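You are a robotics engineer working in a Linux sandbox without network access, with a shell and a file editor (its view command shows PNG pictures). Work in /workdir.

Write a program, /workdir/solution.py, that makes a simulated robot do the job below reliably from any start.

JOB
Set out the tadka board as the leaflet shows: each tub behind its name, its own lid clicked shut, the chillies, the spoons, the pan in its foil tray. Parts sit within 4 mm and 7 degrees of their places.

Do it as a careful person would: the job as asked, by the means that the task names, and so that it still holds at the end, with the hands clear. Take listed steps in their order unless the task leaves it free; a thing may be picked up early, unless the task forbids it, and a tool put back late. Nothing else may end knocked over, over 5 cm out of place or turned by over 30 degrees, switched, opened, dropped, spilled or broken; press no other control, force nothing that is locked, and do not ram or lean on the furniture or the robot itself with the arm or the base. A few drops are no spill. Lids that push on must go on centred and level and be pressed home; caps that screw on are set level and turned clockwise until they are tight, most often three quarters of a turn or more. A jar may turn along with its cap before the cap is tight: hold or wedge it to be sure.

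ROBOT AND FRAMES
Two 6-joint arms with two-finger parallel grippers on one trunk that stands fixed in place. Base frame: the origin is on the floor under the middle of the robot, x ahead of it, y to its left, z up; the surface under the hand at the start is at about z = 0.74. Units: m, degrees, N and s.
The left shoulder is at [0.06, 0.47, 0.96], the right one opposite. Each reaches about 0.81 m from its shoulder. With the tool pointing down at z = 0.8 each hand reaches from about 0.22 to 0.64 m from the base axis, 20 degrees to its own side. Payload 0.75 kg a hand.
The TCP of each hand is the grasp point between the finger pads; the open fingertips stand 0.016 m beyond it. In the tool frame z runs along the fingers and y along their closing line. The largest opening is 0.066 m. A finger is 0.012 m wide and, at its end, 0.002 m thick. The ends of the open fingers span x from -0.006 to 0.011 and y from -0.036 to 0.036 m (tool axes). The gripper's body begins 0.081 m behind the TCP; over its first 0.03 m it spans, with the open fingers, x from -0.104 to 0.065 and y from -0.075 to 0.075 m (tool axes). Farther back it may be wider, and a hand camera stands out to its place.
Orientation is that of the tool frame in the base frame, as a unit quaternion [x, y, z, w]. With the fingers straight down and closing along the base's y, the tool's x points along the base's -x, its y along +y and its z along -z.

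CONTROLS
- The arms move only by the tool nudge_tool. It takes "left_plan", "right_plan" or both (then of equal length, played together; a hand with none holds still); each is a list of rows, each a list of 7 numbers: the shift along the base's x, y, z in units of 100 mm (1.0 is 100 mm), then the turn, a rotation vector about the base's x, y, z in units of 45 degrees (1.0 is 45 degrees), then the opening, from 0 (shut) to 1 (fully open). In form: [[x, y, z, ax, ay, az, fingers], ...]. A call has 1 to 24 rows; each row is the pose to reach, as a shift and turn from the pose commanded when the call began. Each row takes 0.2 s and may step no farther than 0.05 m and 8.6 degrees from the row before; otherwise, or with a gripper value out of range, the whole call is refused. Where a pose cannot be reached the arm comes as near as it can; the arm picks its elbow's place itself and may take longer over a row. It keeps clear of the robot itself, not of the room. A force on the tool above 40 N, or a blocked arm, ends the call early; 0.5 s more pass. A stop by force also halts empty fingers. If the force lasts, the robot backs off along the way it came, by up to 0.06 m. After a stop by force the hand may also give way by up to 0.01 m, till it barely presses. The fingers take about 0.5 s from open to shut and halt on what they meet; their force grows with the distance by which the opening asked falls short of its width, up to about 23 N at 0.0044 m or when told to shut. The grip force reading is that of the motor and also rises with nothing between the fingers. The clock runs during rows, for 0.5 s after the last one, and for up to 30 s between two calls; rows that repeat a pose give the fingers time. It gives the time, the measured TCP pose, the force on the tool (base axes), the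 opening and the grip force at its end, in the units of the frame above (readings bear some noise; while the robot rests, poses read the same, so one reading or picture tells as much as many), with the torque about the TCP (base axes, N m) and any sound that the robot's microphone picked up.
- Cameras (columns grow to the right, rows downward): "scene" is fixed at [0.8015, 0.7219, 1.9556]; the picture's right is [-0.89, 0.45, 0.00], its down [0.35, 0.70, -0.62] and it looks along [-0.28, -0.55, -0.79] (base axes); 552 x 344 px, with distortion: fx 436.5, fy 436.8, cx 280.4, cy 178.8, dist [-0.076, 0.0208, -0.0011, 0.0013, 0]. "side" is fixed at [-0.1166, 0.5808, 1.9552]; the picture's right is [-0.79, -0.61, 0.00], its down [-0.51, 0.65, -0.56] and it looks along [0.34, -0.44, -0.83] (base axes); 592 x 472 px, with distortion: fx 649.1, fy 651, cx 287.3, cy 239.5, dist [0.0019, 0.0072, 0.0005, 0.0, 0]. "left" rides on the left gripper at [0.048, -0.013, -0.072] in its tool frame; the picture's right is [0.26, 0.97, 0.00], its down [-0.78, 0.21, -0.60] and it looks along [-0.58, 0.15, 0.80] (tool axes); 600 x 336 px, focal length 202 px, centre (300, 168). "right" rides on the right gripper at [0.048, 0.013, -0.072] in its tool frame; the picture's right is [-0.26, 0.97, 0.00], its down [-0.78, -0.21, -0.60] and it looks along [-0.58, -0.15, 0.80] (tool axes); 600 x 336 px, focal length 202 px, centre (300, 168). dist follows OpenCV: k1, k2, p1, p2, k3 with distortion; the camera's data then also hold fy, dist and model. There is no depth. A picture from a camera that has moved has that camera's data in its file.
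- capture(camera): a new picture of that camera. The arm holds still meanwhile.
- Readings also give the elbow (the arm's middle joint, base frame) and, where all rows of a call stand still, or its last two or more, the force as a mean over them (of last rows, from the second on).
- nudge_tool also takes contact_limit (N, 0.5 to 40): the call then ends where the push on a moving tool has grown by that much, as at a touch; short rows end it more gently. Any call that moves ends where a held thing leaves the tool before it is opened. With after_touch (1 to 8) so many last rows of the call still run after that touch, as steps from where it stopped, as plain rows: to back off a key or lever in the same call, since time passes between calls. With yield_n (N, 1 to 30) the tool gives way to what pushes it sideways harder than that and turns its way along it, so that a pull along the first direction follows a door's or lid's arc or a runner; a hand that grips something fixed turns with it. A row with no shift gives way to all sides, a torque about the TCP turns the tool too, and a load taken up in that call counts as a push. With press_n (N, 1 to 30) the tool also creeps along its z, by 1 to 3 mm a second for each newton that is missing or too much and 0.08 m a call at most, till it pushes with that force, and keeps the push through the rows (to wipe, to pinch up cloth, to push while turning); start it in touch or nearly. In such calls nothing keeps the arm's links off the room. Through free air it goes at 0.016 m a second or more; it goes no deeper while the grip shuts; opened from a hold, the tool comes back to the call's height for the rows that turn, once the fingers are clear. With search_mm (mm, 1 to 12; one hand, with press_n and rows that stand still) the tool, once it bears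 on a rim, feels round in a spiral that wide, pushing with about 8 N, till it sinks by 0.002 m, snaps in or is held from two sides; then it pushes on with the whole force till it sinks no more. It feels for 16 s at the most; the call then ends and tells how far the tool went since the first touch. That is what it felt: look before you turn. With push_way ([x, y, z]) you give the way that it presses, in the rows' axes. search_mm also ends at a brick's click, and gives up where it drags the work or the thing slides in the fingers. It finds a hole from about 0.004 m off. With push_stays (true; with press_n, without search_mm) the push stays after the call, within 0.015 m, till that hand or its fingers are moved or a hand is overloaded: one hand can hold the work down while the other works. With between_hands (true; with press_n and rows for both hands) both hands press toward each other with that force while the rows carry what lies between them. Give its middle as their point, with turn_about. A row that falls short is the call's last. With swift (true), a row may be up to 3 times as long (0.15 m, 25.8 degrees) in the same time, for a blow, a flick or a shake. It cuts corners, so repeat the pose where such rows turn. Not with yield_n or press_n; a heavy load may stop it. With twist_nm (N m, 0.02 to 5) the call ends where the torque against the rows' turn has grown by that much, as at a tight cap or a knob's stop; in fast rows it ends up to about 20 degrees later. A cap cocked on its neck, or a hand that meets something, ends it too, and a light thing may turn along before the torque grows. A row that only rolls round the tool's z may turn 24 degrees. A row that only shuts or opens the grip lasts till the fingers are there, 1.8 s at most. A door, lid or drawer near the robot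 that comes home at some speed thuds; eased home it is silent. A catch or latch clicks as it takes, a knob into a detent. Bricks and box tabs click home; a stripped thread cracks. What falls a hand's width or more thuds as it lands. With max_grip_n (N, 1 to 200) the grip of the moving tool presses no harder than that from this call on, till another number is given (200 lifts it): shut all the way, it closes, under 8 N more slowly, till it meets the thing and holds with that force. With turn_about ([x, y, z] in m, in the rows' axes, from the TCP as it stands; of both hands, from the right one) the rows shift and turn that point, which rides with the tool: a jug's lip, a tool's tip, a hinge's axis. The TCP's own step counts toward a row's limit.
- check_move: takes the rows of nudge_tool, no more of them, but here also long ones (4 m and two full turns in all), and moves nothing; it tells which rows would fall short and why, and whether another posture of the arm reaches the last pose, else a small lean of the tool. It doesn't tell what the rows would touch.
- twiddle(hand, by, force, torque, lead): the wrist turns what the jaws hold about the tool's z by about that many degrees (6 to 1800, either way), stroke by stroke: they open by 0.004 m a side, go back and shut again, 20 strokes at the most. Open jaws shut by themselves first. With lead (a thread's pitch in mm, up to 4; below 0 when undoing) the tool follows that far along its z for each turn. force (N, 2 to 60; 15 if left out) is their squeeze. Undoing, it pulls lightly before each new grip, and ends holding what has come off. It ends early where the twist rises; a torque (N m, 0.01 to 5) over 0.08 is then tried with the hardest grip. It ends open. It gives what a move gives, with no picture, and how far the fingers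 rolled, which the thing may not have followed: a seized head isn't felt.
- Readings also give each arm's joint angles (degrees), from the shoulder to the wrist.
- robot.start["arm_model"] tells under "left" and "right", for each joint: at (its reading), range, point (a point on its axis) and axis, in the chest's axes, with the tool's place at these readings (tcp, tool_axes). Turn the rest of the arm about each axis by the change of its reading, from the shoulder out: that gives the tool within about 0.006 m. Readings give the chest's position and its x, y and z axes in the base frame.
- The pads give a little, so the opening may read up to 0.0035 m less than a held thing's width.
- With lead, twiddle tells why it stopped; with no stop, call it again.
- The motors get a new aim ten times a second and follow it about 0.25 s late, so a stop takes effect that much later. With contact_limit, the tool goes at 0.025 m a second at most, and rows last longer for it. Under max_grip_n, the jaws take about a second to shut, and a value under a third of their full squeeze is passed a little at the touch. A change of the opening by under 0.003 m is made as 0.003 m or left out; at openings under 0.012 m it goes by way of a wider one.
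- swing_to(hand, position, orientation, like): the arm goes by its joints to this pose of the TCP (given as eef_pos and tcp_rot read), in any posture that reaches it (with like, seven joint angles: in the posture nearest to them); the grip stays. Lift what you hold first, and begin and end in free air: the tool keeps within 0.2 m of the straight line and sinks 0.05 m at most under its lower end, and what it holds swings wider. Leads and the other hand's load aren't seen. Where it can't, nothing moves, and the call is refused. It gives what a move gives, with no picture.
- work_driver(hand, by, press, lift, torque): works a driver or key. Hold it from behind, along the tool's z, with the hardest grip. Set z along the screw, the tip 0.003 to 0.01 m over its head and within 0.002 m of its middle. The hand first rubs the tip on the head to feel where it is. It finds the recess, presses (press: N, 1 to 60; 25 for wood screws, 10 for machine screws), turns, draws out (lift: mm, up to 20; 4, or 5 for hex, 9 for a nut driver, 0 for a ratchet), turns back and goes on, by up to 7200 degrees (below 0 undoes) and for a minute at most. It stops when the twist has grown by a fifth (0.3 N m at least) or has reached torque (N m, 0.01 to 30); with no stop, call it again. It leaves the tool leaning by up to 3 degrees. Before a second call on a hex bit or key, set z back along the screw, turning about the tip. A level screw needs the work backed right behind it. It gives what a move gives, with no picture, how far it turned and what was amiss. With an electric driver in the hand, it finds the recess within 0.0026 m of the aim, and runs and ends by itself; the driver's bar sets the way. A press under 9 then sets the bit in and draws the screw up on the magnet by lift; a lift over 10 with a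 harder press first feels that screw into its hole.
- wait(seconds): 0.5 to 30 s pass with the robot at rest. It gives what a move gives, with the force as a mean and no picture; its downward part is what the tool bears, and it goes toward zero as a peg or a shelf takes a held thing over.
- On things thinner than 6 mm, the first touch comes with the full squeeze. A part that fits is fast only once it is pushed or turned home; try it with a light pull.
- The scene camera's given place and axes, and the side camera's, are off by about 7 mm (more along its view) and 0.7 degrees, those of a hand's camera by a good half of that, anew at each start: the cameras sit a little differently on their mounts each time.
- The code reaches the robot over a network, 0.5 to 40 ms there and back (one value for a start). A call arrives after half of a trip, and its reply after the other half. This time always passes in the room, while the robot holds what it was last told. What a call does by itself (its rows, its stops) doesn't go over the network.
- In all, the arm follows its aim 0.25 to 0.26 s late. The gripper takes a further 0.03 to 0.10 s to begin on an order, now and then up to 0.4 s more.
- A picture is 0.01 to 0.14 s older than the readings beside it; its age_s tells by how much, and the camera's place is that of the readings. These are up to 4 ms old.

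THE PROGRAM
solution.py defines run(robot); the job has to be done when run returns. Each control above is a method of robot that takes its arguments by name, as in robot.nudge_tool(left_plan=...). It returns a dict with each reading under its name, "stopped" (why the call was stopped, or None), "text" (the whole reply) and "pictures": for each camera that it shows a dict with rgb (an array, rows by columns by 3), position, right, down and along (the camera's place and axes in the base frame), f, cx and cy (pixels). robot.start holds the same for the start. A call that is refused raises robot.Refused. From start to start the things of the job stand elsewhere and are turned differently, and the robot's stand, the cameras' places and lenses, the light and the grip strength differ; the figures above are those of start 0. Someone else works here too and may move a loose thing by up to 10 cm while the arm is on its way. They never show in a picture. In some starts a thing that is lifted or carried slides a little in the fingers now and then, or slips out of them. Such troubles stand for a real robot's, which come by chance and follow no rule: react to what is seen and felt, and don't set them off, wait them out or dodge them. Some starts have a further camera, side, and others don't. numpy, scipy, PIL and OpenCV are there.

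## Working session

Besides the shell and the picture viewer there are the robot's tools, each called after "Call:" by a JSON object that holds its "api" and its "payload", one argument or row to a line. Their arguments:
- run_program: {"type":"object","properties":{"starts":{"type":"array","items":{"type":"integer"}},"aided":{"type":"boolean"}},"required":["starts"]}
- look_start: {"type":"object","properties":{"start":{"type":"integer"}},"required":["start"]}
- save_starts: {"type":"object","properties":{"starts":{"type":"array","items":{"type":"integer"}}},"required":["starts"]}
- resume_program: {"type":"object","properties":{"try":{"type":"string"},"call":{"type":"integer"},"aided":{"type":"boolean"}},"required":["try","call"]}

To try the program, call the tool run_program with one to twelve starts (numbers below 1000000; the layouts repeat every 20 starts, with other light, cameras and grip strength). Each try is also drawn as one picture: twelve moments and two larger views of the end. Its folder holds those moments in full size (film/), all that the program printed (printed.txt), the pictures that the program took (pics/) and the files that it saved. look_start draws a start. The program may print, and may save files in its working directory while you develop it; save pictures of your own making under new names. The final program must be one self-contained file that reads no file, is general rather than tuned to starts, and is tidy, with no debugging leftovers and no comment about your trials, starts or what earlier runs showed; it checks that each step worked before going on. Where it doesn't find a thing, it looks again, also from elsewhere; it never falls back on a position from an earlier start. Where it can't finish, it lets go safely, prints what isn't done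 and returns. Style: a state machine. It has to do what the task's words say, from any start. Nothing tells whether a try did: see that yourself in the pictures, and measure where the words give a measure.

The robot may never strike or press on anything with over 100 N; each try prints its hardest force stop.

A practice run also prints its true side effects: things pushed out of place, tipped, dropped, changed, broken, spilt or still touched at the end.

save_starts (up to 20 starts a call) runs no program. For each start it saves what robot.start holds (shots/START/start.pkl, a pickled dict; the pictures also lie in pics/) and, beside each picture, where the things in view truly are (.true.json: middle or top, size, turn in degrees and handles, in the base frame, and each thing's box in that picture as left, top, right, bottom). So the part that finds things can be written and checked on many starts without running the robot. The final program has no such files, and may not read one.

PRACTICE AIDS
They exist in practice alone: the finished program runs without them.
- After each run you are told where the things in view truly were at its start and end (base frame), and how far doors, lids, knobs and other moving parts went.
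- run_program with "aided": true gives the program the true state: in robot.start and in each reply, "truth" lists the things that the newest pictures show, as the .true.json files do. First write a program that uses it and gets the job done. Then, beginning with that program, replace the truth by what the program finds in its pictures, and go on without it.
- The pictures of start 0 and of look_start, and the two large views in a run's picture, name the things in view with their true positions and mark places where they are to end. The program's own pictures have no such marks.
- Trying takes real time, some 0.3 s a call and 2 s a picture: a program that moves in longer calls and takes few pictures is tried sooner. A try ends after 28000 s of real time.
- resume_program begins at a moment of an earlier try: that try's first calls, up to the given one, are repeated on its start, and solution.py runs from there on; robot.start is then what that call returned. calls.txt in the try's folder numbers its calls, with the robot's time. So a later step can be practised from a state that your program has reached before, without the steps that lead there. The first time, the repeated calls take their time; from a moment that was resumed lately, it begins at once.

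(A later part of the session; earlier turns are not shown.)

```bash
cd /workdir && cat src/30_arm.py
```

```text
# ----------------------------------------------------------------------------------------------
# The arms: where they truly are, and how to bring their soft joints to a pose.
# ----------------------------------------------------------------------------------------------
def kalman(covariance, jacobian, miss, noise):
    """The correction of a filter's state for one measurement, and the covariance after it."""
    gain = np.linalg.solve(jacobian @ covariance @ jacobian.T + noise, jacobian @ covariance).T
    keep = np.eye(len(covariance)) - gain @ jacobian
    return gain @ miss, keep @ covariance @ keep.T + gain @ noise @ gain.T


def lever(offset):
    """Carries a twist over to a point that lies this offset away."""
    matrix = np.eye(6)
    matrix[3:, :3] = np.cross(np.eye(3), offset).T
    return matrix


def read_tool(hand, reply):
    return pose(reply[hand + "_eef_pos"], Rotation.from_quat(reply[hand + "_tcp_rot"]).as_matrix())


def read_camera(picture):
    axes = np.array([picture["right"], picture["down"], picture["along"]]).T
    return pose(picture["position"], Rotation.from_matrix(axes).as_matrix())


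class Calibration:
    """Learns the errors of joint readings, arm bases and camera mounts, and where the board lies."""
    FIRST = {"left": 0, "right": 18}
    BOARD = slice(36, 39)

    def __init__(self, start):
        self.mounts = {hand: inverse(read_tool(hand, start)) @ read_camera(start["pictures"][hand])
                       for hand in SIDES}
        self.state = np.zeros(39)
        joints = np.array([0.9, 0.7, 0.7, 2.8, 1.0, 1.5]) * DEG
        base = np.r_[[0.3 * DEG] * 3, [1.5 * MM] * 3]
        mount = np.r_[[0.4 * DEG] * 3, 4 * MM, 4 * MM, 7 * MM]
        self.covariance = np.diag(np.r_[joints, base, mount, joints, base, mount, 1, 1, 1] ** 2)
        self.loosen_board(0.0)

    def errors(self, hand):
        """The joint offsets, the base's twist and the mount's twist."""
        return self.state[self.FIRST[hand]:][:18].reshape(3, 6)

    @property
    def board(self):
        x, y, yaw = self.state[self.BOARD]
        return pose([x, y, BOARD_TOP], rot_z(yaw))

    def loosen_board(self, shift, place=None):
        """Keeps what was learnt so far, but allows that the board has moved by about this much."""
        if place is not None:
            self.state[self.BOARD] = place[0, 3], place[1, 3], yaw_of(place)
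        self.covariance[self.BOARD, self.BOARD] += np.diag([shift, shift, shift / 0.15]) ** 2
        self.prior, self.information, self.sightings = self.state.copy(), np.linalg.inv(self.covariance), []

    def base(self, hand):
        return twisted(np.eye(4), self.errors(hand)[1], shoulder(hand))

    def tool(self, hand, q):
        return self.base(hand) @ forward(hand, q + self.errors(hand)[0])[0]

    def joints(self, hand, tool):
        return joints_for(hand, inverse(self.base(hand)) @ tool) - self.errors(hand)[0]

    def mount(self, hand):
        return twisted(self.mounts[hand], self.errors(hand)[2], self.mounts[hand][:3, 3])

    def camera(self, hand, q):
        return self.tool(hand, q) @ self.mount(hand)

    def camera_jacobian(self, hand, q, mount_only=False):
        tool, joints = forward(hand, q + self.errors(hand)[0])
        eye = self.camera(hand, q)[:3, 3]
        jacobian = np.zeros((6, len(self.state)))
        block = jacobian[:, self.FIRST[hand]:][:, :18]
        block[:, 12:] = np.kron(np.eye(2), tool[:3, :3])
        if not mount_only:
            block[:, :6] = lever(eye - tool[:3, 3]) @ joints
            block[:, 6:12] = lever(eye - shoulder(hand))
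            jacobian[:, self.BOARD] = -lever(eye - self.board[:3, 3])[:, [3, 4, 2]]
        return jacobian

    def doubt(self, hand, q):
        """The covariance of the camera's twist against the board."""
        jacobian = self.camera_jacobian(hand, q)
        return jacobian @ self.covariance @ jacobian.T

    def learn(self, view, fit, mount_only=False):
        """Takes in the board, or the hand's own fingers, as fitted in a view."""
        hand, q, carry = view.hand, view.q, lever(view.eye - fit.centre)
        noise = 2 * carry @ fit.covariance @ carry.T + spread(0.08 * DEG, 0.3 * MM)
        if not mount_only:
            miss = twist_between(self.camera(hand, q), self.board @ inverse(fit.place) @ view.camera)
            if miss @ np.linalg.solve(self.doubt(hand, q) + noise, miss) > 60:
                self.loosen_board(norm(miss[3:]) + 0.15 * norm(miss[:3]))
        else:
            turn = np.kron(np.eye(2), self.tool(hand, q)[:3, :3])
            noise = turn @ noise @ turn.T
        self.sightings.append((hand, q, mount_only, inverse(fit.place) @ view.camera, np.linalg.inv(noise)))
        for round_ in range(3):
            normal, pull = self.information.copy(), self.information @ (self.prior - self.state)
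            for hand, q, mount_only, camera, information in self.sightings:
                landmark = self.tool(hand, q) if mount_only else self.board
                miss = twist_between(self.camera(hand, q), landmark @ camera)
                trust = 1 / max(1.0, miss @ information @ miss / 20) if round_ else 1.0
                jacobian = self.camera_jacobian(hand, q, mount_only)
                normal += trust * jacobian.T @ information @ jacobian
                pull += trust * jacobian.T @ information @ miss
            self.covariance = np.linalg.inv(normal)
            self.state = self.state + self.covariance @ pull


class Servo:
    """Tracks the pose that an arm is told to hold, and how far each joint sags and trails behind it."""
    SAG = np.array([0.0, -1.0, -0.5, 0.0, 0.25, 0.0]) * DEG
    PLAY = np.array([0.1, 0.76, 0.47, 0.15, 0.2, 0.11]) * DEG
    STILL = 0.1 * DEG
    STIFFNESS = np.array([43.0, 265.0, 227.0, 10.0, 37.0, 10.0])

    def __init__(self, hand, q):
        self.hand = hand
        self.sag, self.play = self.SAG.copy(), self.PLAY.copy()
        self.aim = forward(hand, q + self.sag)[0]
        self.covariance = np.diag(np.r_[[0.7 * DEG] * 3, [4 * MM] * 3, 0.5 * self.PLAY, 0.2 * self.PLAY] ** 2)

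    def aim_for(self, q, change):
        """What to ask for so that the joints, moving by `change`, come to rest at q."""
        return forward(self.hand, q + self.sag + self.play * np.clip(change / self.STILL, -1, 1))[0]

    def bend(self, q, push):
        """How far the joints give when the tool pushes with this force."""
        return push @ forward(self.hand, q)[1][3:] / self.STIFFNESS

    def loosen(self, sag=0.0, aim=0.0):
        self.covariance += np.diag(np.r_[np.zeros(3), [aim] * 3, sag * self.PLAY, np.zeros(6)] ** 2)

    def lose_track(self, q):
        self.aim = forward(self.hand, q + self.sag)[0]
        self.loosen(aim=6 * MM)

    def learn(self, q, change, travel):
        """Takes in where the joints came to rest in free air after a last move by `change`."""
        self.loosen(sag=0.05 + 0.7 * math.sqrt(travel))
        lag = joints_for(self.hand, self.aim) - q - self.sag
        moved = np.abs(change) > 1.5 * self.STILL
        way = np.where(moved, np.sign(change), np.sign(lag))
        taut = moved | (np.abs(lag) > self.play)
        if np.abs(lag).max() > 4 * DEG:
            self.lose_track(q)
            return
        if not taut.any():
            return
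        per_twist = np.linalg.pinv(forward(self.hand, q)[1], 0.01)
        noise = per_twist @ spread(0.14 * DEG, 0.5 * MM) @ per_twist.T + np.eye(6) * (0.03 * DEG) ** 2
        jacobian = np.c_[-per_twist[:, :3] @ self.aim[:3, :3], -per_twist[:, 3:], np.eye(6), np.diag(way)]
        step, self.covariance = kalman(self.covariance, jacobian[taut], (lag - way * self.play)[taut],
                                       noise[np.ix_(taut, taut)])
        self.aim = pose(self.aim[:3, 3] + step[3:6], self.aim[:3, :3] @ from_rotvec(step[:3]))
        self.sag = self.sag + step[6:12]
        self.play = np.clip(self.play + step[12:], 0.4 * self.PLAY, 2 * self.PLAY)


def heading_of(hand, tool):
    """The tool's heading, counted so that the wrist needn't pass its stop between two headings."""
    x, y, _ = tool[:3, 3] - shoulder(hand)
    outward = math.atan2(y, x)
    return outward + wrap(yaw_of(tool[:3, :3] @ rot_y(math.pi)) - outward)


def between(hand, first, second, share):
    """A pose on the straight way between two, with heading and lean changing evenly."""
    headings = [heading_of(hand, tool) for tool in (first, second)]
    leans = [pose(tool[:3, 3], rot_z(-heading) @ tool[:3, :3]) for tool, heading in zip((first, second), headings)]
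    middle = blend(*leans, share)
    return pose(middle[:3, 3], rot_z(headings[0] + share * (headings[1] - headings[0])) @ middle[:3, :3])


def steps_along(hand, corners, stride):
    """Poses along the corners, at most a stride apart, that set out and arrive gently."""
    lengths = []
    for first, second in zip(corners, corners[1:]):
        turn = abs(heading_of(hand, second) - heading_of(hand, first))
        turn += abs(tilt_of(second) - tilt_of(first))
        twist = twist_between(first, second)
        lengths.append(max(norm(twist[3:]) / stride, max(turn, norm(twist[:3])) / min(6 * DEG, 5 * stride)))
    steps = []
    for first, second, length in zip(corners, corners[1:], lengths):
        count = math.ceil(length + 1) if length > 1 else 1
        pace = np.minimum(1.0, 0.5 * np.minimum(np.arange(count) + 1, count - np.arange(count)))
        steps += [between(hand, first, second, share) for share in np.cumsum(pace) / pace.sum()]
    return steps


class Setback(Exception):
    """A step has not worked."""


class Arm:
    """One arm, moved in true coordinates."""

    def __init__(self, robot, hand, calibration):
        self.robot, self.hand, self.calibration = robot, hand, calibration
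        self.sounds = []
        self.read(robot.start)
        self.servo = Servo(hand, self.q)
        self.opening = self.width

    def read(self, reply):
        side = -SIDES[self.hand]
        angles = np.radians(reply[self.hand + "_joint angles"])[[0, 1, 3, 4, 5, 6]] * [side, 1, 1, side, 1, side]
        tool, jacobian = forward(self.hand, angles)
        weights = np.r_[[0.7] * 3, [12.0] * 3]
        jacobian, miss = jacobian * weights[:, None], twist_between(tool, read_tool(self.hand, reply)) * weights
        self.q = angles + np.linalg.solve(jacobian.T @ jacobian + np.eye(6), jacobian.T @ miss)
        self.width = reply[self.hand + "_gripper_width"]
        self.reply = reply
        if reply.get("heard"):
            self.sounds.append(str(reply["heard"]))

    def clicked(self):
        return any("snap" in sound or "click" in sound for sound in self.sounds)

    @property
    def tool(self):
        return self.calibration.tool(self.hand, self.q)

    def joints(self, tools):
        return self.calibration.joints(self.hand, np.asarray(tools))

    def can_follow(self, tools):
        joints = self.joints(tools)
        return slack(joints).min() > 0 and np.abs(np.diff(joints, axis=0)).max(initial=0) < 40 * DEG

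    def aims_along(self, tools, push=NO_PUSH):
        joints = np.vstack([self.q, self.joints(tools)])
        changes = np.diff(joints, axis=0)
        for k in range(1, len(changes)):
            changes[k] += 0.7 * np.clip(changes[k - 1], -self.servo.STILL, self.servo.STILL)
        return [self.servo.aim_for(q + self.servo.bend(q, push), change)
                for q, change in zip(joints[1:], changes)], changes[-1]

    def rows(self, aims):
        share = min(1.0, self.opening / FULL_OPENING)
        twists = [twist_between(self.servo.aim, aim) for aim in aims]
        return [np.r_[twist[3:] / 0.1, twist[:3] / (45 * DEG), share].tolist() for twist in twists]

    def send(self, aims, **options):
        """Plays the aims in as many calls as they need."""
        spaced = [self.servo.aim]
        for aim in aims:
            last, twist = spaced[-1], twist_between(spaced[-1], aim)
            count = 1 + int(max(norm(twist[:3]) / (8.4 * DEG), norm(twist[3:]) / 0.048))
            spaced += [blend(last, aim, (k + 1) / count) for k in range(count)]
        del spaced[0]
        while spaced:
            count = min(24, len(spaced))
            while norm(to_rotvec(spaced[count - 1][:3, :3] @ self.servo.aim[:3, :3].T)) > 140 * DEG:
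                count -= 1
            batch, spaced = spaced[:count], spaced[count:]
            self.read(self.robot.nudge_tool(**{self.hand + "_plan": self.rows(batch)}, **options))
            self.servo.aim = batch[-1]
            self.check_reply()

    def check_reply(self):
        if self.reply["stopped"] or "out of reach" in self.reply["text"]:
            self.servo.lose_track(self.q)
            raise Setback(f"the {self.hand} arm was stopped: {self.reply['stopped'] or 'out of reach'}")

    def move(self, *corners, stride=0.03, free=True, push=NO_PUSH):
        """Goes along straight lines through the corners. Unless `free`, the tool may touch things."""
        before, tools = self.q, steps_along(self.hand, [self.tool, *corners], stride)
        aims, change = self.aims_along(tools, push)
        self.send(aims)
        if free:
            if len(tools) <= 2:
                change = (self.q - before) * ((self.q - before) * change > 0)
            self.servo.learn(self.q, change, np.abs(self.q - before).max())

    def settle(self, target, sideways=0.7 * MM, height=1.2 * MM, tries=4):
        """Corrects the tool till it rests at the target, and tells whether it does."""
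        for left in range(tries, -1, -1):
            miss = twist_between(self.tool, target)
            if norm(miss[3:5]) < sideways and abs(miss[5]) < height and norm(miss[:3]) < 1 * DEG:
                return True
            if left:
                self.move(target)
        return False

    def push_down(self, contact, force):
        """Presses straight down with about this force where the tool, at the pose `contact`, is borne."""
        q = self.joints(contact)
        bend = self.servo.bend(q, -force * UP)
        aim = self.servo.aim_for(q + bend, bend)
        self.send([blend(self.servo.aim, aim, 0.5), aim])

    def relax(self):
        """Asks for the pose that the tool has, so that it stops pushing on what it touches."""
        self.send([self.servo.aim_for(self.q, np.zeros(6))])

    def limber_up(self):
        """Comes away by small steps from a joint's stop or from the stretched pose."""
        tool, steps = self.tool, np.vstack([np.eye(6), -np.eye(6)[:5]]) * np.repeat([2 * DEG, 6 * MM], 3)
        for _ in range(8):
            if slack(self.joints(tool)) < LEAST_SLACK:
                tool = max((twisted(tool, step, tool[:3, 3]) for step in steps), key=lambda to: slack(self.joints(to)))
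        if slack(self.q) < LEAST_SLACK:
            self.send([self.servo.aim_for(self.joints(tool), np.zeros(6))])

    def set_opening(self, opening, rows=1, **options):
        self.opening = opening
        self.send([self.servo.aim] * rows, **options)

    def picture(self):
        return self.robot.capture(camera=self.hand)["pictures"][self.hand]

    def view(self, picture, q):
        """A picture that was taken at these joint angles, with the fingers left out."""
        view = View(picture, self.calibration.camera(self.hand, q), self.hand, q)
        cover_fingers(view, self.calibration.tool(self.hand, q), self.width)
        return view

    def calibrate_mount(self, pictures):
        view, fit = fit_fingers(pictures, self.calibration.mounts[self.hand])
        view.hand, view.q = self.hand, self.q
        if fit.share > 0.6:
            self.calibration.learn(view, fit, mount_only=True)


def move_together(arms, paths):
    """Takes both tools along their paths in step."""
    aims = [arm.aims_along(path)[0] for arm, path in zip(arms, paths)]
    for first in range(0, len(aims[0]), 24):
        batches = [some[first:first + 24] for some in aims]
        reply = arms[0].robot.nudge_tool(**{arm.hand + "_plan": arm.rows(batch) for arm, batch in zip(arms, batches)})
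        for arm, batch in zip(arms, batches):
            arm.read(reply)
            arm.servo.aim = batch[-1]
        if reply["stopped"]:
            for arm in arms:
                arm.servo.lose_track(arm.q)
            return
```

```bash
cd /workdir && cat exp/x2.py dev/trace.py; cat dev/lg.sh; cat src/40_find.py
```

```text
_K=[0]; _wi=Foil.way_in
def _w(s,grip):
    away=-unit(grip*(1,1,0)); sh=np.cross(UP,away)*(0,2,-2)[_K[0]%3]*MM
    return [(shifted(p,sh),f) for p,f in _wi(s,grip)]
Foil.way_in=_w
def _tr(s):
    for n,k,r in s.robot.log[::-1]:
        for t in r.get('truth') or []:
            if 'foil' in t['name']: return (apply(inverse(s.scene.board.place),t['centre'])[:3]/MM-[-73,-60,0]).round(1),t['tilt']
_ck=Job.check
def _check(s):
    r=_ck(s); part=s.part
    _log('  RESULT',_K[0],_tr(s),r.name,part.done)
    _K[0]+=1; s.tries[part]=0; s.tries[part,State.PLAN]=0; part.done=False
    return State.CHOOSE if _K[0]<12 else State.END
Job.check=_check
Job.open_parts=lambda s: [s.scene.foil] if s.tries[State.RECOVER]<5 else []
Job.inspect=lambda s: State.END
Job.bring_board=lambda s: (s.tries.update({State.BRING_BOARD:9}),State.CHOOSE)[1]

# ---- development only: tracing -------------------------------------------------------------
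import pickle, time, traceback, copy
_F=open('log.txt','w'); _SNAP=[]; _REC=[]; _J=[None]; _FITS=[]
np.set_printoptions(precision=1,suppress=True,linewidth=200)
def _log(*a): print(*a,file=_F,flush=True)
import io,zlib
class _P(pickle.Pickler):
    def persistent_id(s,o):
        if isinstance(o,Rec): return '@robot'
        if isinstance(o,type) and o.__module__==__name__: return o.__name__
        if isinstance(o,dict) and 'pictures' in o: return ('@reply',{k:v for k,v in o.items() if k!='pictures'})
def _dumps(o): b=io.BytesIO(); _P(b).dump(o); return zlib.compress(b.getvalue(),1)
def _loads(b,robot):
    u=pickle.Unpickler(io.BytesIO(zlib.decompress(b))) if 0 else type('U',(pickle.Unpickler,),{'persistent_load':lambda s,p: robot if p=='@robot' else p[1] if isinstance(p,tuple) else globals()[p]})(io.BytesIO(zlib.decompress(b)))
    return u.load()
def _fmt(tw): return f"r{(tw[:3]/DEG).round(1)} s{(tw[3:]/MM).round(1)}"
def _wrap(cls,name,after):
    f=getattr(cls,name)
    def g(s,*a,**k):
        before=after(s,None,None,*a,**k); r=f(s,*a,**k)
        try: after(s,before if before is not None else True,r,*a,**k)
        except Exception as e: _log('  trace',name,repr(e)[:60])
        return r
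    setattr(cls,name,g)
_fo=fit_outline
def fit_outline(*a,**k):
    r=_fo(*a,**k); _FITS.append(r); del _FITS[:-30]; return r
def _state(name):
    f=getattr(Job,name)
    def g(s):
        R=s.robot; c=time.process_time()
        if name in('choose','plan'):
            _SNAP.append((len(R.log)-1,len(_REC),name,_dumps(s.__dict__)))
        if name!='choose': _log(f"{name.upper()} {s.part.name if s.part else ''} #{len(R.log)-1} t{max(a.reply['time'] for a in s.arms):.0f}")
        try: r=f(s)
        except Exception as e: _log('  !!',type(e).__name__,e); raise
        if name=='plan' and r is State.APPROACH:
            t=s.transfer; tl=s.part.place@t.grasp; m=twist_between(s.part.goal,t.target)
            _log(f"  {t.arm.hand} head {heading_of(t.arm.hand,tl)/DEG:.0f}->{heading_of(t.arm.hand,s.scene.board.place@t.target@t.grasp)/DEG:.0f} lean {180-tilt_of(tl)/DEG:.0f}{'' if tl[2,0]<=0 else 'neg'} off {norm(m[3:])/MM:.0f}mm {norm(m[:3])/DEG:.0f}d cpu {time.process_time()-c:.1f}")
        if name in('survey','find'): _log('  missing',[t.name for t in (*s.scene.parts,s.scene.holder,*s.scene.mats) if t.place is None],f'cpu {time.process_time()-c:.0f}')
        if name in('survey','bring_board') and s.scene.board.place is not None: b=s.scene.board.place; _log(f"  board {b[0,3]:.3f} {b[1,3]:.3f} {yaw_of(b)/DEG:.1f} cpu {time.process_time()-c:.0f}")
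        if name=='grasp': _log(f"  w {s.transfer.arm.width/MM:.1f} g {s.transfer.arm.reply[s.transfer.arm.hand+'_grip_force']}")
        return r
    setattr(Job,name,g)
for _n in State:
    if _n is not State.END: _state(_n.name.lower())
def _pic(s,b,r):
    if b is not None: j=_J[0]; _REC.append(dict(hand=s.hand,q=s.q.copy(),width=s.width,call=len(j.robot.log)-1,part=j.part.name if j.part else None,held=None if j.held is None else j.held.copy(),taken=j.taken))
_wrap(Arm,'picture',_pic)
def _look(s,b,r,arm):
    if b is not None: _REC[-1].update(camera=r.camera.copy(),tool=arm.tool,board=s.scene.board.place,places={t.name:t.place for t in (*s.scene.parts,s.scene.holder)})
_wrap(Job,'look',_look)
def _refit(s,b,r,thing,views):
    if b is None: _FITS.clear(); return thing.place
    d=twist_between(b,thing.place); m=twist_between(thing.goal,inverse(s.board.place)@thing.place)
    _log(f"  refit {thing.name} p{len(_REC)} {'ok' if r else 'FAIL'}",' '.join(f'{f.share:.2f}/{f.seen}' for f in _FITS),'change',_fmt(d),*(['miss',_fmt(m)] if s.on_board(thing.place) else []),f'legible {thing.legible}' if isinstance(thing,Tub) else '')
_wrap(Scene,'refit',_refit)
def _held(s,b,r,*a,**k):
    if b is None: _FITS.clear()
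    if b is not None and s.part.seen_in_hand: f=max((f for f in _FITS if norm(f.centre-apply(s.transfer.arm.tool,FINGERTIP))<.03),key=lambda f:f.merit); d=twist_between(s.taken@pose(inverse(s.taken)[:3,:3]@(FINGERTIP-s.taken[:3,3])),s.held@pose(inverse(s.taken)[:3,:3]@(FINGERTIP-s.taken[:3,3]))); _log(f"  held p{len(_REC)} {f.share:.2f}/{f.seen}",_fmt(d),f"w {s.transfer.arm.width/MM:.1f} board {_FITS[0].share:.2f}/{_FITS[0].seen}",f'legible {s.part.legible}' if isinstance(s.part,Tub) else '')
_wrap(Job,'see_held',_held)
def _lower(s,b,r,nudge):
    if b is not None: _log(f"  lower {nudge/MM} -> {r/MM:.1f}",_fmt(twist_between(s.way_in()[0][-1],s.transfer.arm.tool)),s.transfer.arm.reply[s.transfer.arm.hand+'_contact_force'])
_wrap(Job,'lower',_lower)
def _push(s,b,r,contact,force):
    if b is not None: _log(f"  push {force}",_fmt(twist_between(contact,s.tool)),s.reply[s.hand+'_contact_force'],s.reply.get('heard') or '')
_wrap(Arm,'push_down',_push)
def _read(s,b,r,reply):
    if b is not None and (reply.get('stopped') or reply.get('heard') not in(None,'snap')): _log('  EVENT',s.hand,reply.get('stopped'),reply.get('heard'))
_wrap(Arm,'read',_read)
def _loosen(s,b,r,shift,place=None):
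    if b is not None and shift>1.1*MM: _log(f'  loosen {shift/MM:.1f}')
_wrap(Calibration,'loosen_board',_loosen)
def _lose(s,b,r):
    if b is None and s.place is not None: _log('  LOST',s.name)
_wrap(Thing,'lose',_lose)
def _note(s,b,r,thing,views,area):
    if b is not None and _J[0].part is not None: _log('  search',thing.name,None if thing.place is None else (thing.place[:3,3]/MM).round(),'' if thing.place is None else f'tilt {tilt_of(thing.place)/DEG:.0f}')
_wrap(Scene,'search',_note)
def _REFRESH(s):
    new=Scene(s.calibration)
    for a,b in zip(s.scene.parts+[s.scene.board],new.parts+[new.board]):
        for k in ('tools','liking','body','load','points','middle','reach','clouds','rests'):
            if k in b.__dict__: setattr(a,k,getattr(b,k))
_init=Job.__init__; _run=run
def _newinit(s,robot):
    _J[0]=s
    if not globals().get('RESUME'): _init(s,robot)
    else:
        import base64; s.__dict__.update(_loads(base64.b64decode(RESUME),robot)); _REFRESH(s)
        Job.survey=lambda s: State.CHOOSE
Job.__init__=_newinit
def run(robot):
    R=Rec(robot); t0=time.time()
    try: _run(R)
    except Exception: _log(traceback.format_exc()); print(traceback.format_exc()[-600:])
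    finally:
        _log(f'real {time.time()-t0:.0f}s'); R.dump(); pickle.dump(_REC,open('rec.pkl','wb')); pickle.dump(_SNAP,open('snap.pkl','wb'))
#!/bin/bash
grep -v "^PLAN\|^APPROACH\|^CARRY\|^SET_DOWN\|^CHECK" /workdir/runs/$1*/log.txt | cut -c1-160


# ----------------------------------------------------------------------------------------------
# Finding a thing anywhere on the table.
# ----------------------------------------------------------------------------------------------
TABLE_AREA = np.array([[0.18, -0.62], [0.82, 0.62]])
SIGHT = 0.45


def area_round(point, reach):
    return np.clip([point[:2] - reach, point[:2] + reach], *TABLE_AREA)


def clearance(points, solids):
    return np.min([solid.distance(points) for solid in solids] + [np.ones(points.shape[:-1])], 0)


def likely_places(thing, views, solids, rest, height, area, count):
    """The poses, lying in this way, at which the thing's outline best agrees with the views."""
    xs, ys = (np.arange(low, high + thing.grain, thing.grain) for low, high in area.T)
    grid = np.stack(np.meshgrid(xs, ys, [height], indexing="ij"), -1).reshape(-1, 3)
    vacant = clearance(grid + UP * apply(rest.attitude, thing.middle)[2], solids) > 0
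    yaws = np.arange(rest.yaws) * rest.period / rest.yaws
    outline = thing.shape(thing.typical_eye).placed(rest.attitude)
    outline = outline[outline.points[:, 2] >= rest.hidden].thinned(30 + round(200 * thing.reach))
    few = outline.thinned(7)
    total, weight = np.zeros((2, len(grid), len(yaws)), np.float32)
    for view in views:
        slopes = view.slopes(outline.paint, 0.5 * thing.grain / MM)
        offsets = view.eye - grid
        distances = np.linalg.norm(offsets, axis=1)
        ahead = vacant & (-offsets @ view.camera[:3, 2] > 0.4 * distances) & (distances < SIGHT + thing.reach)
        cells, turns = np.nonzero(ahead[:, None] & (total > 0.15 * (weight - 0.6)))
        for first in range(0, len(cells), 8000):
            cell, turn = cells[first:first + 8000], turns[first:first + 8000]
            facing = np.arctan2(offsets[cell, 1], offsets[cell, 0]) if rest.yaws == 1 else yaws[turn]
            agreed, seen = sweep(view, slopes, few, grid[cell], facing)
            hopeful = agreed > 0.17 * seen
            agreed[hopeful], seen[hopeful] = sweep(view, slopes, outline, grid[cell[hopeful]], facing[hopeful])
            nearness = np.minimum(1, (0.25 + thing.reach) / distances[cell]) ** 2
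            total[cell, turn] += agreed * nearness
            weight[cell, turn] += seen * nearness
    scores = (total - 0.2 * weight) / (weight.max(1, keepdims=True) + 1)
    best = peaks_of(scores.max(1).reshape(len(xs), -1), count)
    return [pose(grid[cell], rot_z(yaws[scores[cell].argmax()])) @ rest.attitude
            for cell in best if scores[cell].max() > 0]


def views_of(thing, place, views, solids, count):
    """The views that show most of the thing from nearest."""
    points = apply(place, thing.shape(thing.typical_eye).thinned(24).points)
    worth = [view.sees(points, solids).mean() / norm(view.eye - points.mean(0)) for view in views]
    return [views[k] for k in np.argsort(worth)[::-1][:count] if worth[k] > 0.3 / (SIGHT + thing.reach)]


def fit_thing(thing, guess, views, solids, search=0, leeway=None):
    """Fits a thing that rests about as guessed."""
    views = views_of(thing, guess, views, solids, 5)
    if not views:
        return Fit(guess, guess[:3, 3])
    return fit_outline(views, thing.shape, guess, thing.leeway if leeway is None else leeway,
                       apply(guess, thing.middle), search, solids, tries=2)


def find(thing, views, solids, area):
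    """The fit of the thing if the views show it in this area, else None."""
    for rest in thing.rests:
        for height in rest.heights:
            fits = []
            for guess in likely_places(thing, views, solids, rest, height, area, 6):
                socket = [Solid(pose(guess[:3, 3]), (0.03, 0.03, rest.hidden))] if rest.hidden > 0 else []
                fits.append(fit_thing(thing, guess, views, solids + socket, 12 if thing.grain > 8 * MM else 0))
            fits.sort(key=lambda fit: -fit.matched / (fit.seen + 60) * min(1, 2 * fit.painted))
            if fits and thing.accepts(fits[0]):
                return fits[0]
    return None
```

```bash
cd /workdir && sed -n 1,200p dev/util.py | cut -c1-220 | head -80; cat dev/fo7.py; ls runs/025_start41 | head -20
```

```text
import sys,os,glob,json,pickle,subprocess,time
subprocess.run([sys.executable,'/workdir/dev/build.py'])
sys.path.insert(0,'/workdir/dev')
from lib import *
np.set_printoptions(precision=2,suppress=True,linewidth=170)
def shot(s): return pickle.load(open(f'/workdir/shots/{s}/start.pkl','rb'))
def shot_truth(s): return json.load(open(f'/workdir/shots/{s}/pics/000_scene.true.json'))['things']
def cam_pose(c): return pose(c['position'],Rotation.from_matrix(np.array([c['right'],c['down'],c['along']]).T).as_matrix())
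def read_pose(h,r): return pose(r[h+'_eef_pos'],Rotation.from_quat(r[h+'_tcp_rot']).as_matrix())
def board_truth(t):
    b=[x for x in t if 'board' in x['name']][0]; return pose([*b['centre'][:2],0.766],rot_z(b['yaw']*DEG))
def captures(run):
    """yields (file, camera name, picture, last readings, truth) for each capture of a run"""
    L=pickle.load(open(f'/workdir/runs/{run}/log.pkl','rb')); fs=[f for f in sorted(glob.glob(f'/workdir/runs/{run}/pics/*.png'),key=lambda f:int(os.path.basename(f).split('_')[0])) if not os.path.basename(f).startswith(
    last=L[0][2]; k=0
    for n,a,r in L[1:]:
        if 'left_eef_pos' in r: last=r
        if n=='capture':
            c=a['camera']; p=dict(r['pictures'][c]); f=fs[k]; k+=1; assert c in f,(f,c)
            p['rgb']=cv2.imread(f)[...,::-1].copy(); yield os.path.basename(f)[:-4],c,p,last,r.get('truth')
def save(n,im): cv2.imwrite(f'/workdir/view/{n}.png',np.ascontiguousarray(np.clip(im,0,255).astype(np.uint8)[...,::-1]))
def canvas(view,k=1.5,gamma=1.0):
    im=(255*(view.rgb/255)**gamma).astype(np.uint8); return cv2.resize(im,None,fx=k,fy=k,interpolation=cv2.INTER_CUBIC)
def dots(im,uv,k=1.5,col=(0,255,0),r=1):
    for u in np.atleast_2d(uv): cv2.circle(im,tuple(np.rint((u+.5)*k-.5).astype(int).tolist()),r,col,-1)
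def text(im,t,y=14): cv2.putText(im,t,(3,y),0,.45,(0,0,0),3); cv2.putText(im,t,(3,y),0,.45,(255,255,0),1)
def sheet(n,ims,cols):
    H=max(i.shape[0] for i in ims);W=max(i.shape[1] for i in ims)
    ims=[cv2.copyMakeBorder(i,0,H-i.shape[0],0,W-i.shape[1],0) for i in ims]
    while len(ims)%cols: ims.append(np.zeros_like(ims[0]))
    save(n,np.vstack([np.hstack(ims[i:i+cols]) for i in range(0,len(ims),cols)]))
def readq(h,r):
    a=np.radians(r[h+'_joint angles'])[[0,1,3,4,5,6]]
    return a*[-1,1,1,-1,1,-1] if h=='left' else a
def plot(series,w=300,h=200,title='',ylim=None,marks=True):
    im=np.full((h,w,3),255,np.uint8); cols=[(0,0,255),(255,0,0),(0,160,0),(200,120,0),(150,0,200),(0,0,0)]
    series=[np.c_[np.arange(len(s)),s] if np.ndim(s)==1 else np.array(s) for s in series]; a=np.vstack(series); lo,hi=a.min(0),a.max(0)+1e-9
    if ylim: lo[1],hi[1]=ylim
    for s,c in zip(series,cols):
        p=np.rint(((s-lo)/(hi-lo)*[1,-1]+[0,1])*[w-10,h-24]+[5,18]).astype(np.int32)
        if marks!='only': cv2.polylines(im,[p],False,c)
        if marks:
            for u in p: cv2.circle(im,tuple(u.tolist()),1,c,-1)
    cv2.putText(im,f'{title} [{lo[1]:.2f},{hi[1]:.2f}]',(3,12),0,.4,(0,0,0)); cv2.rectangle(im,(0,0),(w-1,h-1),(180,180,180)); return im
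def load_cal(run):
    rec,state,cov,mounts=pickle.load(open(f'/workdir/runs/{run}/rec.pkl','rb'))
    cal=Calibration.__new__(Calibration); cal.state,cal.covariance,cal.mounts=state,cov,mounts; return rec,cal
def refine_shape(items,x0,sd,reaches=(8,6,4,3,2,1.5),thr=.04,quiet=False):
    """items(x) -> list of (view, outline in world, keep-mask or None). Gauss-Newton on edge offsets."""
    x=np.array(x0,float); sd=np.array(sd,float)
    for reach in reaches:
        base=items(x); J=[];r=[];A=[]
        for v,o,k in base:
            off,ac=find_edges(v,o,reach); ok=np.isfinite(off)&v.shows(v.project(o.points))&(True if k is None else k); A.append((ok,ac,v.project(o.points))); r.append(off[ok])
        r=np.concatenate(r)
        for i in range(len(x)):
            d=np.zeros(len(x)); d[i]=sd[i]*1e-3+1e-12
            J.append(np.concatenate([(((v.project(o.points)-p)*ac).sum(1))[ok] for (v,o,_),(ok,ac,p) in zip(items(x+d),A)])/1e-3)
        J=np.array(J).T; u=(x-x0)/sd; s=np.zeros(len(x)); sc=max(.4,reach/4)
        for _ in range(6):
            e=r-J@s; W=J.T/(1+(e/sc)**2)/(4*sc*sc); H=W@J+np.eye(len(x)); s=np.linalg.solve(H,W@r-u)
        x=x+s*sd
    if not quiet: print('n',len(r),'median |e|',np.median(abs(e)).round(3),'in .8',(abs(e)<.8).mean().round(2))
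    return x,np.sqrt(np.diag(np.linalg.inv(H)))*sd
def views(run,tag=None):
    rec,cal=load_cal(run); out=[]
    for r,c in zip(rec,captures(run)):
        if tag is None or r[0]==tag:
            v=View(c[2],cal.camera(r[1],r[2]),r[1],r[2]); v.tool=cal.tool(r[1],r[2]); v.name=c[0]; v.truth=c[4]; cover_fingers(v,v.tool,r[3]); out.append(v)
    return out
def upright(im): return np.ascontiguousarray(im[::-1,::-1])
def closeup(v,p,size,px=400,gamma=.8,up=UP):
    """a virtual camera aimed at p; returns the picture and a function that projects into it"""
    p=np.array(p,float); z=unit(p-v.eye); x=unit(np.cross(z,up)); y=np.cross(z,x); f=px*norm(p-v.eye)/size; R=np.array([x,y,z]).T
    g=(np.stack(np.meshgrid(np.arange(px),np.arange(px)),-1)-px/2)/f; P=v.eye+np.concatenate([g,np.ones((px,px,1))],-1)@R.T
    im=(255*(v.sample(v.rgb,v.project(P),cv2.INTER_CUBIC,cv2.BORDER_CONSTANT).clip(0,255)/255)**gamma).astype(np.uint8)
    def proj(Q): l=(np.asarray(Q)-v.eye)@R; return l[...,:2]/l[...,2:]*f+px/2
    return im,proj
def planeview(v,T,x0,x1,y0,y1,k=4,gamma=.8,grid=10):
    """the picture laid on the xy plane of T (mm), y up"""
from util import *
import sys
run=os.path.basename(glob.glob(f'../runs/{sys.argv[1]}*')[0]); R,L,F=rec(run); B=None; last=None; out=''
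for k,(n,a,r) in enumerate(L):
    b=truth_of(r,'board'); B=b or B; t=truth_of(r,'foil')
    if n=='nudge_tool' and 'max_grip_n' in a: out+=f'\n{k} grasp:'
    if n=='nudge_tool' and t and B and t['centre'][2]<.786:
        c=apply(inverse(board_truth([B])),t['centre'])/MM-[-73,-60,0]; h='left' if 'left_plan' in a else 'right'
        key=f"({c[0]:.0f},{c[1]:.0f},{c[2]:.0f})t{t['tilt']}"+('o' if r[h+'_gripper_width']>.008 else '')
        if key!=last and norm(c[:2])<25: out+=' '+key
        last=key
print(out.replace('-0,','0,'))
calls.txt
film
film.png
log.pkl
log.txt
pics
printed.txt
rec.pkl
snap.pkl
solution.py
```

```bash
cd /workdir/dev && cat > fo10.py <<'E'
from util import *
import sys
run=os.path.basename(glob.glob(f'../runs/{sys.argv[1]}*')[0]); R,L,F=rec(run); last=None; g=0
first=True
for k,(n,a,r) in enumerate(L):
    t=truth_of(r,'foil')
    if n=='nudge_tool' and 'max_grip_n' in a: g+=1; print(k,'grasp',g, r.get('left_gripper_width'),r.get('right_gripper_width'),r.get('left_grip_force'),r.get('right_grip_force'))
    if t:
        if first: print(t); first=False
        key=str(t.get('size'))
        if key!=last and t['tilt']<1.5: print('  ',k,key,t['tilt'],t['yaw'])
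        last=key
E
python3 fo10.py 025 | head -80
```

```text
{'name': 'foil drip tray', 'centre': [0.505, 0.426, 0.762], 'size': [0.122, 0.122, 0.027], 'yaw': -92.0, 'tilt': 0, 'foot_top_z': [0.749, 0.776]}
   0 [0.122, 0.122, 0.027] 0 -92.0
9 grasp 1 0.0024 0.066 6.0 0.1
42 grasp 2 0.0036 0.066 7.8 0.1
77 grasp 3 0.003 0.066 11.4 0.0
118 grasp 4 0.0024 0.066 7.8 0.1
149 grasp 5 0.0021 0.066 16.3 0.0
187 grasp 6 0.0033 0.066 6.9 0.1
221 grasp 7 0.0027 0.066 7.5 0.0
255 grasp 8 0.0033 0.066 7.4 0.1
287 grasp 9 0.0039 0.066 7.5 0.1
322 grasp 10 0.0657 0.0036 0.1 6.8
355 grasp 11 0.0036 0.066 10.7 0.0
389 grasp 12 0.066 0.0039 0.0 4.2
428 grasp 13 0.0039 0.066 10.1 0.1
```

```bash
cd /workdir/dev && sed -n 80,140p util.py | cut -c1-260; ls -t | head -8; cat $(ls -t fo*.py | sed -n 2p); bash lg.sh 025 | head -70
```

```text
    """the picture laid on the xy plane of T (mm), y up"""
    X,Y=np.meshgrid(np.arange(x0*k,x1*k)/k,np.arange(y1*k,y0*k,-1)/k); P=apply(T,np.stack([X,Y,0*X],-1)*MM)
    im=(255*(np.clip(v.sample(v.rgb,v.project(P),cv2.INTER_CUBIC,cv2.BORDER_CONSTANT),0,255)/255)**gamma).astype(np.uint8)
    if grid:
        o=im.copy()
        for t in range(-400,400,grid):
            c=(255,0,0) if t%50==0 else (0,200,0); cv2.line(o,(int((t-x0)*k),0),(int((t-x0)*k),9999),c); cv2.line(o,(0,int((y1-t)*k)),(9999,int((y1-t)*k)),c)
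        im=cv2.addWeighted(im,.75,o,.25,0)
        for t in range(-400,400,50): cv2.putText(im,str(t),(int((t-x0)*k),12),0,.4,(0,0,255)); cv2.putText(im,str(t),(2,int((y1-t)*k)),0,.4,(0,0,255))
    return im
COL=dict(ghee='yellow',hing='green',cumin='red',mustard='black',garlic='white',turmeric='blue')
def make(name):
    if 'tub' in name: return Tub(COL[name.split()[0]])
    if 'lid' in name: return Lid(Tub(name.split()[0]))
    if 'chilli' in name: return Chilli(name,GROOVES[0])
    if 'spoon' in name: return Spoon(name,*dict(large=(SLOTS[0],129.7,20.7,15),medium=(SLOTS[1],117.6,14.4,10.3),small=(SLOTS[2],106.2,9,6))[name.split()[0]])
    if 'foil' in name: return Foil()
    if 'pan' in name: return Pan(Foil())
def truth_pose(t):
    c=np.array(t['centre']); R=rot_z(t['yaw']*DEG); n=t['name']
    if 'spoon' in n:
        if t['tilt']>45: R=R@rot_x(-t['tilt']*DEG)
        return pose(c-R@[0,t['size'][1]/2-.001,t['size'][2]/2],R)
    return pose(c-R@[.0475 if 'pan' in n else 0,0,t['size'][2]/2],R)
def overlay(v,th,place,size,px=300,solids=()):
    c=apply(place,np.vstack(th.clouds).mean(0) if not isinstance(th,Pan) else [.04,0,.03]); im,proj=closeup(v,c,size,px)
    o=th.shape(apply(inverse(place),v.eye)).placed(place); o=o[v.sees(o.points,solids)]
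    if len(o):
        off,_=find_edges(v,o,1.5)
        for p,e in zip(proj(o.points),off): cv2.circle(im,tuple(np.rint(p).astype(int).tolist()),1,(0,255,0) if abs(e)<.9 else (255,0,255),-1)
    return im
def fit_shape(items,x0,sd,reaches=(6,4,3,2,1.5),thr=.04):
    """items(x) -> list of (view, outline in world); counts may vary with x"""
    x=np.array(x0,float); x0=x.copy(); sd=np.array(sd,float)
    for reach in reaches:
        M=[]
        for v,o in items(x):
            o=o[v.sees(o.points)]; off,ac=find_edges(v,o,reach); ok=np.isfinite(off); M.append((v.project(o.points)+off[:,None]*ac)[ok])
        def res(x):
            r=[]
            for (v,o),m in zip(items(x),M):
                if not len(m): continue
                p,n=v.normals(o); j=((m[:,None]-p)**2).sum(-1).argmin(1); r.append(((m-p[j])*n[j]).sum(1))
            return np.concatenate(r)
        r=res(x); J=np.array([np.clip(res(x-d)-res(x+d),-1,1)/.1 for d in np.diag(sd*.05)]).T
        u=(x-x0)/sd; s=np.zeros(len(x)); sc=max(.4,reach/4)
        for _ in range(6):
            e=r-J@s; W=J.T/(1+(e/sc)**2)/(4*sc*sc); H=W@J+np.eye(len(x)); s=np.linalg.solve(H,W@r-u)
        x=x+s*sd
    print('n',len(r),'median |e|',np.median(abs(e)).round(3),'in .9',(abs(e)<.9).mean().round(2))
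    return x,np.sqrt(np.diag(np.linalg.inv(H)))*sd
def seen_as(v,shape,place): return (v,shape(apply(inverse(place),v.eye)).placed(place))
def near_views(V,p,d,n=9): return sorted([v for v in V if v.shows(v.project(p)) and norm(v.eye-p)<d],key=lambda v:norm(v.eye-p))[:n]
def pics(run,ns,name='p',cols=3,k=1.0,gamma=.8,crop=None):
    C=list(captures(run)); ims=[]
    for n in ns:
        im=upright((255*(C[n-1][2]['rgb']/255)**gamma).astype(np.uint8))
        if crop: im=im[crop[1]:crop[3],crop[0]:crop[2]]
        im=cv2.resize(im,None,fx=k,fy=k,interpolation=cv2.INTER_CUBIC); text(im,str(n)); ims.append(im)
    sheet(name,ims,cols)
_CAP={}
lib.py
fo10.py
fo4.py
fo9.py
rp1.py
replay.py
fo8.py
fo7.py
from util import *
import re
run='025_start41'; R,L,F=rec(run); ims=[]
T=open(f'../runs/{run}/log.txt').read(); ns=[int(m) for m in re.findall(r'refit foil tray p(\d+)[^\n]*\n  RESULT',T)]; print(ns)
for i in (0,2,5,7,9,11):
    n=ns[i]; v=vw(run,n); c=apply(v.r['board'],(*RECESS,0.004)); im,pr=closeup(v,c,.17,400,.9); text(im,f"trial {i}")
    o=Outline().arc((*RECESS,0.0138),.0602,72).placed(v.r['board']); dots(im,pr(o.points),1,(255,0,0)); ims.append(im)
sheet('p',ims,3)
print([t for t in L[-1][2]['truth'] if 'foil' in t['name']])
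last=None
for k,(n,a,r) in enumerate(L):
    for t in r.get('truth') or []:
        if 'chilli' in t['name'] and abs(t['centre'][1])<.1:
            key=(round(t['yaw']/4),round(t['centre'][0]/.006))
            if key!=last: print(k,t['centre'],t['yaw'],r.get('left_eef_pos'))
            last=key
  left head -60->-150 lean 10 off 0mm 0d cpu 1.3
  refit foil tray p3 ok 0.86/284 change r[-0. -0.  0.] s[-1.   0.4  0.6] 
GRASP foil tray #6 t362
  w 2.4 g 5.9
  lower [0. 0.] -> -3.8 r[ 0.2  0.5 -0.8] s[-5.5 -1.  -1.8] [-0.1, -3.0, -0.4]
  loosen 7.4
  refit foil tray p8 ok 0.84/228 change r[-0.4 -1.4  0. ] s[-0.2 -1.6  1.3] miss r[ 1.3 -0.4  0. ] s[ 1.6 -0.3  1.3] 
  RESULT 0 (array([-0.3, -0.7,  1. ]), 1) CHOOSE True
  left head -194->31 lean 9 off 0mm 135d cpu 3.5
  refit foil tray p11 ok 0.87/253 change r[-0.1  0.  -0. ] s[-0.1  0.4  0.2] miss r[ 1.3 -0.6  0. ] s[ 1.3 -0.4  1.5] 
GRASP foil tray #39 t422
  w 3.9 g 5.5
  lower [0. 0.] -> -0.7 r[ 0.1 -0.  -0.8] s[-1.7 -0.8  1.3] [-5.3, 6.6, 1.0]
  refit foil tray p16 ok 0.79/254 change r[ 0.1 -1.8  0. ] s[ 0.5 -2.  -0. ] miss r[   0.8    2.2 -135. ] s[ 2.   0.5 -0. ] 
  RESULT 1 (array([0.2, 0.1, 0. ]), 1) CHOOSE True
  left head -150->-149 lean 18 off 0mm 135d cpu 2.9
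  refit foil tray p19 ok 0.85/255 change r[0.1 0.5 0. ] s[-1.1  0.9  0.9] miss r[   0.4    1.7 -135. ] s[ 1.  -0.5  0.9] 
GRASP foil tray #74 t488
  w 3.0 g 11.1
  EVENT left stopped in row 4 (left hand): the held thing left the tool; the commanded pose is now the measured one None
  !! Setback the left arm was stopped: stopped in row 4 (left hand): the held thing left the tool; the commanded pose is now the measured one
RECOVER foil tray #79 t499
  LOST foil tray
FIND foil tray #82 t502
  search foil tray [348.  72. 768.] tilt 0
  missing [] cpu 1
  left head 45->-134 lean 10 off 0mm 90d cpu 3.7
  refit foil tray p25 FAIL 0.51/348 0.51/348 change r[0. 0. 0.] s[0. 0. 0.] miss r[-0.   0.  89.4] s[-0.8 -3.6 15.4] 
  LOST foil tray
FIND foil tray #96 t532
  search foil tray [346.  70. 767.] tilt 0
  missing [] cpu 1
  left head -135->46 lean 20 off 0mm 90d cpu 3.6
  refit foil tray p31 ok 0.66/247 0.66/247 change r[5.3 2.7 0. ] s[ 0.3  7.4 -6.7] miss r[ 2.1  6.2 89.3] s[-5.8 -4.6  8. ] 
  left head -60->31 lean 4 off 0mm 180d cpu 3.3
  refit foil tray p34 ok 0.85/296 change r[ 3.  1. -0.] s[-0.4 -0.5  1.7] miss r[ 3.6  9.4 89.2] s[-5.3 -5.1  9.7] 
GRASP foil tray #115 t575
  w 2.4 g 7.8
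  lower [0. 0.] -> -2.0 r[ 0.4  0.5 -1.1] s[-4.4 -0.6  0. ] [-8.1, 9.9, 4.2]
  loosen 6.6
  refit foil tray p39 ok 0.80/256 change r[-3.1 -0.3 -0. ] s[-0.4 -1.5  2.5] miss r[ -4.9  -0.5 179.9] s[ 1.5 -0.4  2.5] 
  RESULT 2 (array([-2. , -1.7,  3. ]), 3) PLAN False
  left head 46->-89 lean 8 off 0mm 45d cpu 3.4
  refit foil tray p42 ok 0.82/227 change r[ 0.7 -0.7  0. ] s[ 0.5  0.1 -0.9] miss r[ -3.8  -1.6 179.9] s[1.5 0.1 1.6] 
GRASP foil tray #146 t632
  w 2.1 g 15.4
  lower [0. 0.] -> -1.3 r[-0.1 -0.1 -0.8] s[-1.9 -1.4  0.7] [1.7, -2.8, -1.9]
  refit foil tray p47 ok 0.79/225 change r[-0.2  0.4 -0. ] s[-0.6 -1.2 -0.9] miss r[-0.5  0.  45. ] s[ 1.2 -0.6 -0.9] 
  RESULT 3 (array([ 0.3,  1.4, -1. ]), 0) CHOOSE True
  left head 60->60 lean 20 off 0mm 45d cpu 2.8
  refit foil tray p50 ok 0.83/229 change r[ 0.3  0.4 -0. ] s[-0.5  0.3  0.6] miss r[-0.8  0.5 45. ] s[ 0.9 -1.  -0.3] 
GRASP foil tray #184 t689
  w 3.3 g 7.0
  lower [0. 0.] -> 0.7 r[-0.1 -0.3 -0. ] s[3.9 0.9 2.7] [-0.8, 3.3, 2.0]
  refit foil tray p55 ok 0.80/226 change r[ 0.7  0.6 -0. ] s[-0.6 -1.1 -0.2] miss r[-0.3  0.9 45. ] s[ 1.1 -0.6 -0.2] 
  RESULT 4 (array([0.8, 1.5, 0. ]), 0) CHOOSE True
  left head -45->-180 lean 9 off 0mm 90d cpu 3.1
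  refit foil tray p58 ok 0.83/253 change r[0.2 0.2 0. ] s[-0.1  0.1  0.5] miss r[-0.4  1.2 45. ] s[ 1.1 -0.8  0.3] 
GRASP foil tray #218 t745
  w 2.4 g 7.2
  lower [0. 0.] -> -0.3 r[-0.6 -0.4 -0.5] s[ 1.7 -2.6  1.7] [5.3, -6.2, -0.8]
  refit foil tray p63 ok 0.68/255 0.68/255 change r[ 1.4 -1.8 -0. ] s[-0.3  1.4 -1.4] miss r[  0.3   2.5 -90. ] s[-1.4 -0.3 -1.4] 
  RESULT 5 (array([-1. , -1.5, -1. ]), 0) CHOOSE True
  left head -150->-150 lean 18 off 0mm 90d cpu 2.2
  refit foil tray p66 ok 0.83/253 change r[0.6 0.7 0. ] s[ 0.2 -1.7 -0.7] miss r[ -0.7   2.4 -90. ] s[ 0.3 -0.1 -2.1] 
GRASP foil tray #252 t806
  w 3.3 g 7.4
  lower [0. 0.] -> -1.0 r[-0.2 -0.2 -0.7] s[ 0.1 -2.   1. ] [3.3, -3.1, -0.9]
  refit foil tray p71 ok 0.74/256 change r[ 2.   1.3 -0. ] s[ 0.5 -0.4 -2. ] miss r[ -2.6   0.6 -90. ] s[ 0.4  0.5 -2. ] 
  RESULT 6 (array([-0.4, -1.9,  0. ]), 0) CHOOSE True
```

```bash
cd /workdir/dev && sed -n 140,175p util.py | cut -c1-260; cat > fo11.py <<'E'
from util import *
import re,sys
run=os.path.basename(glob.glob(f'../runs/{sys.argv[1]}*')[0]); R,L,F=rec(run); ims=[]
T=open(f'../runs/{run}/log.txt').read(); ns=[int(m) for m in re.findall(r'refit foil tray p(\d+)[^\n]*\n  RESULT',T)]; print(ns)
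for i,n in enumerate([3]+ns[:7]):
    v=vw(run,n); t=truth_of(L[v.r['call']][2],'foil'); 
    c=v.r['places']['foil tray']; 
    v2=vw(run,n+1) if i else v
    c=v2.r['places']['foil tray']
    T0=pose(c[:3,3]+[0,0,.027],rot_z(t['yaw']*DEG))
    im=planeview(v,T0,-75,75,-75,75,k=3,gamma=1.2,grid=0); cv2.circle(im,(225,225),int(61.5*3),(255,0,0),1); text(im,f'{i} p{n} yaw {t["yaw"]}'); ims.append(im)
sheet('p',ims,4)
E
python3 fo11.py 025
```

```text
_CAP={}
def rec(run):
    """calibrated views of a traced run, numbered from 1 as in log.txt"""
    if run not in _CAP: _CAP[run]=(pickle.load(open(f'/workdir/runs/{run}/rec.pkl','rb')),pickle.load(open(f'/workdir/runs/{run}/log.pkl','rb')),[f for f in sorted(glob.glob(f'/workdir/runs/{run}/pics/*.png'),key=lambda f:int(os.path.basename(f).split('_')[0])
    return _CAP[run]
def vw(run,n,cal=None):
    R,L,F=rec(run); r=R[n-1]; p=dict(L[r['call']][2]['pictures'][r['hand']]); p['rgb']=cv2.imread(F[n-1-len(R)])[...,::-1].copy()
    v=View(p,r['camera'] if cal is None else cal.camera(r['hand'],r['q']),r['hand'],r['q']); v.tool=r['tool'] if cal is None else cal.tool(r['hand'],r['q']); v.r=r; v.n=n; v.width=r['width']; cover_fingers(v,v.tool,r['width']); return v
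def snap(run,k):
    import io,zlib,lib
    S=pickle.load(open(f'/workdir/runs/{run}/snap.pkl','rb')); s=S[k]
    U=type('U',(pickle.Unpickler,),{'persistent_load':lambda s,p: None if p=='@robot' else p[1] if isinstance(p,tuple) else getattr(lib,p)})
    j=Job.__new__(Job); j.__dict__.update(U(io.BytesIO(zlib.decompress(s[3]))).load()); return j
def unroll(v,place,k=2,kz=3,gamma=.7,span=110):
    a=np.arange(-span*k,span*k)/k*DEG-math.pi/2; z=np.arange(44*kz,8*kz,-1)/kz*MM
    P=apply(place,20.75*MM*bearings(a)[None]+z[:,None,None]*UP); im=v.sample(v.rgb,v.project(P),cv2.INTER_CUBIC,cv2.BORDER_CONSTANT)
    ok=((v.eye-P)*(bearings(a)@place[:3,:3].T)[None]).sum(-1)>0; im=im*(ok&v.shows(v.project(P)))[...,None]
    im=(255*(np.clip(im/np.percentile(im.max(2),99),0,1))**gamma).astype(np.uint8)
    for t in(-57,0,57): im[:5,(t+span)*k]=(255,0,255); im[-5:,(t+span)*k]=(255,0,255)
    return im
def tool_at(cal,h,r):
    a=Arm.__new__(Arm); a.hand=h; a.sounds=[]; a.read(r); return cal.tool(h,a.q)
def truth_of(r,name):
    return next((t for t in r.get('truth') or [] if name in t['name']),None)
[8, 16, 39, 47, 55, 63, 71, 79, 87, 95, 103, 114]
```

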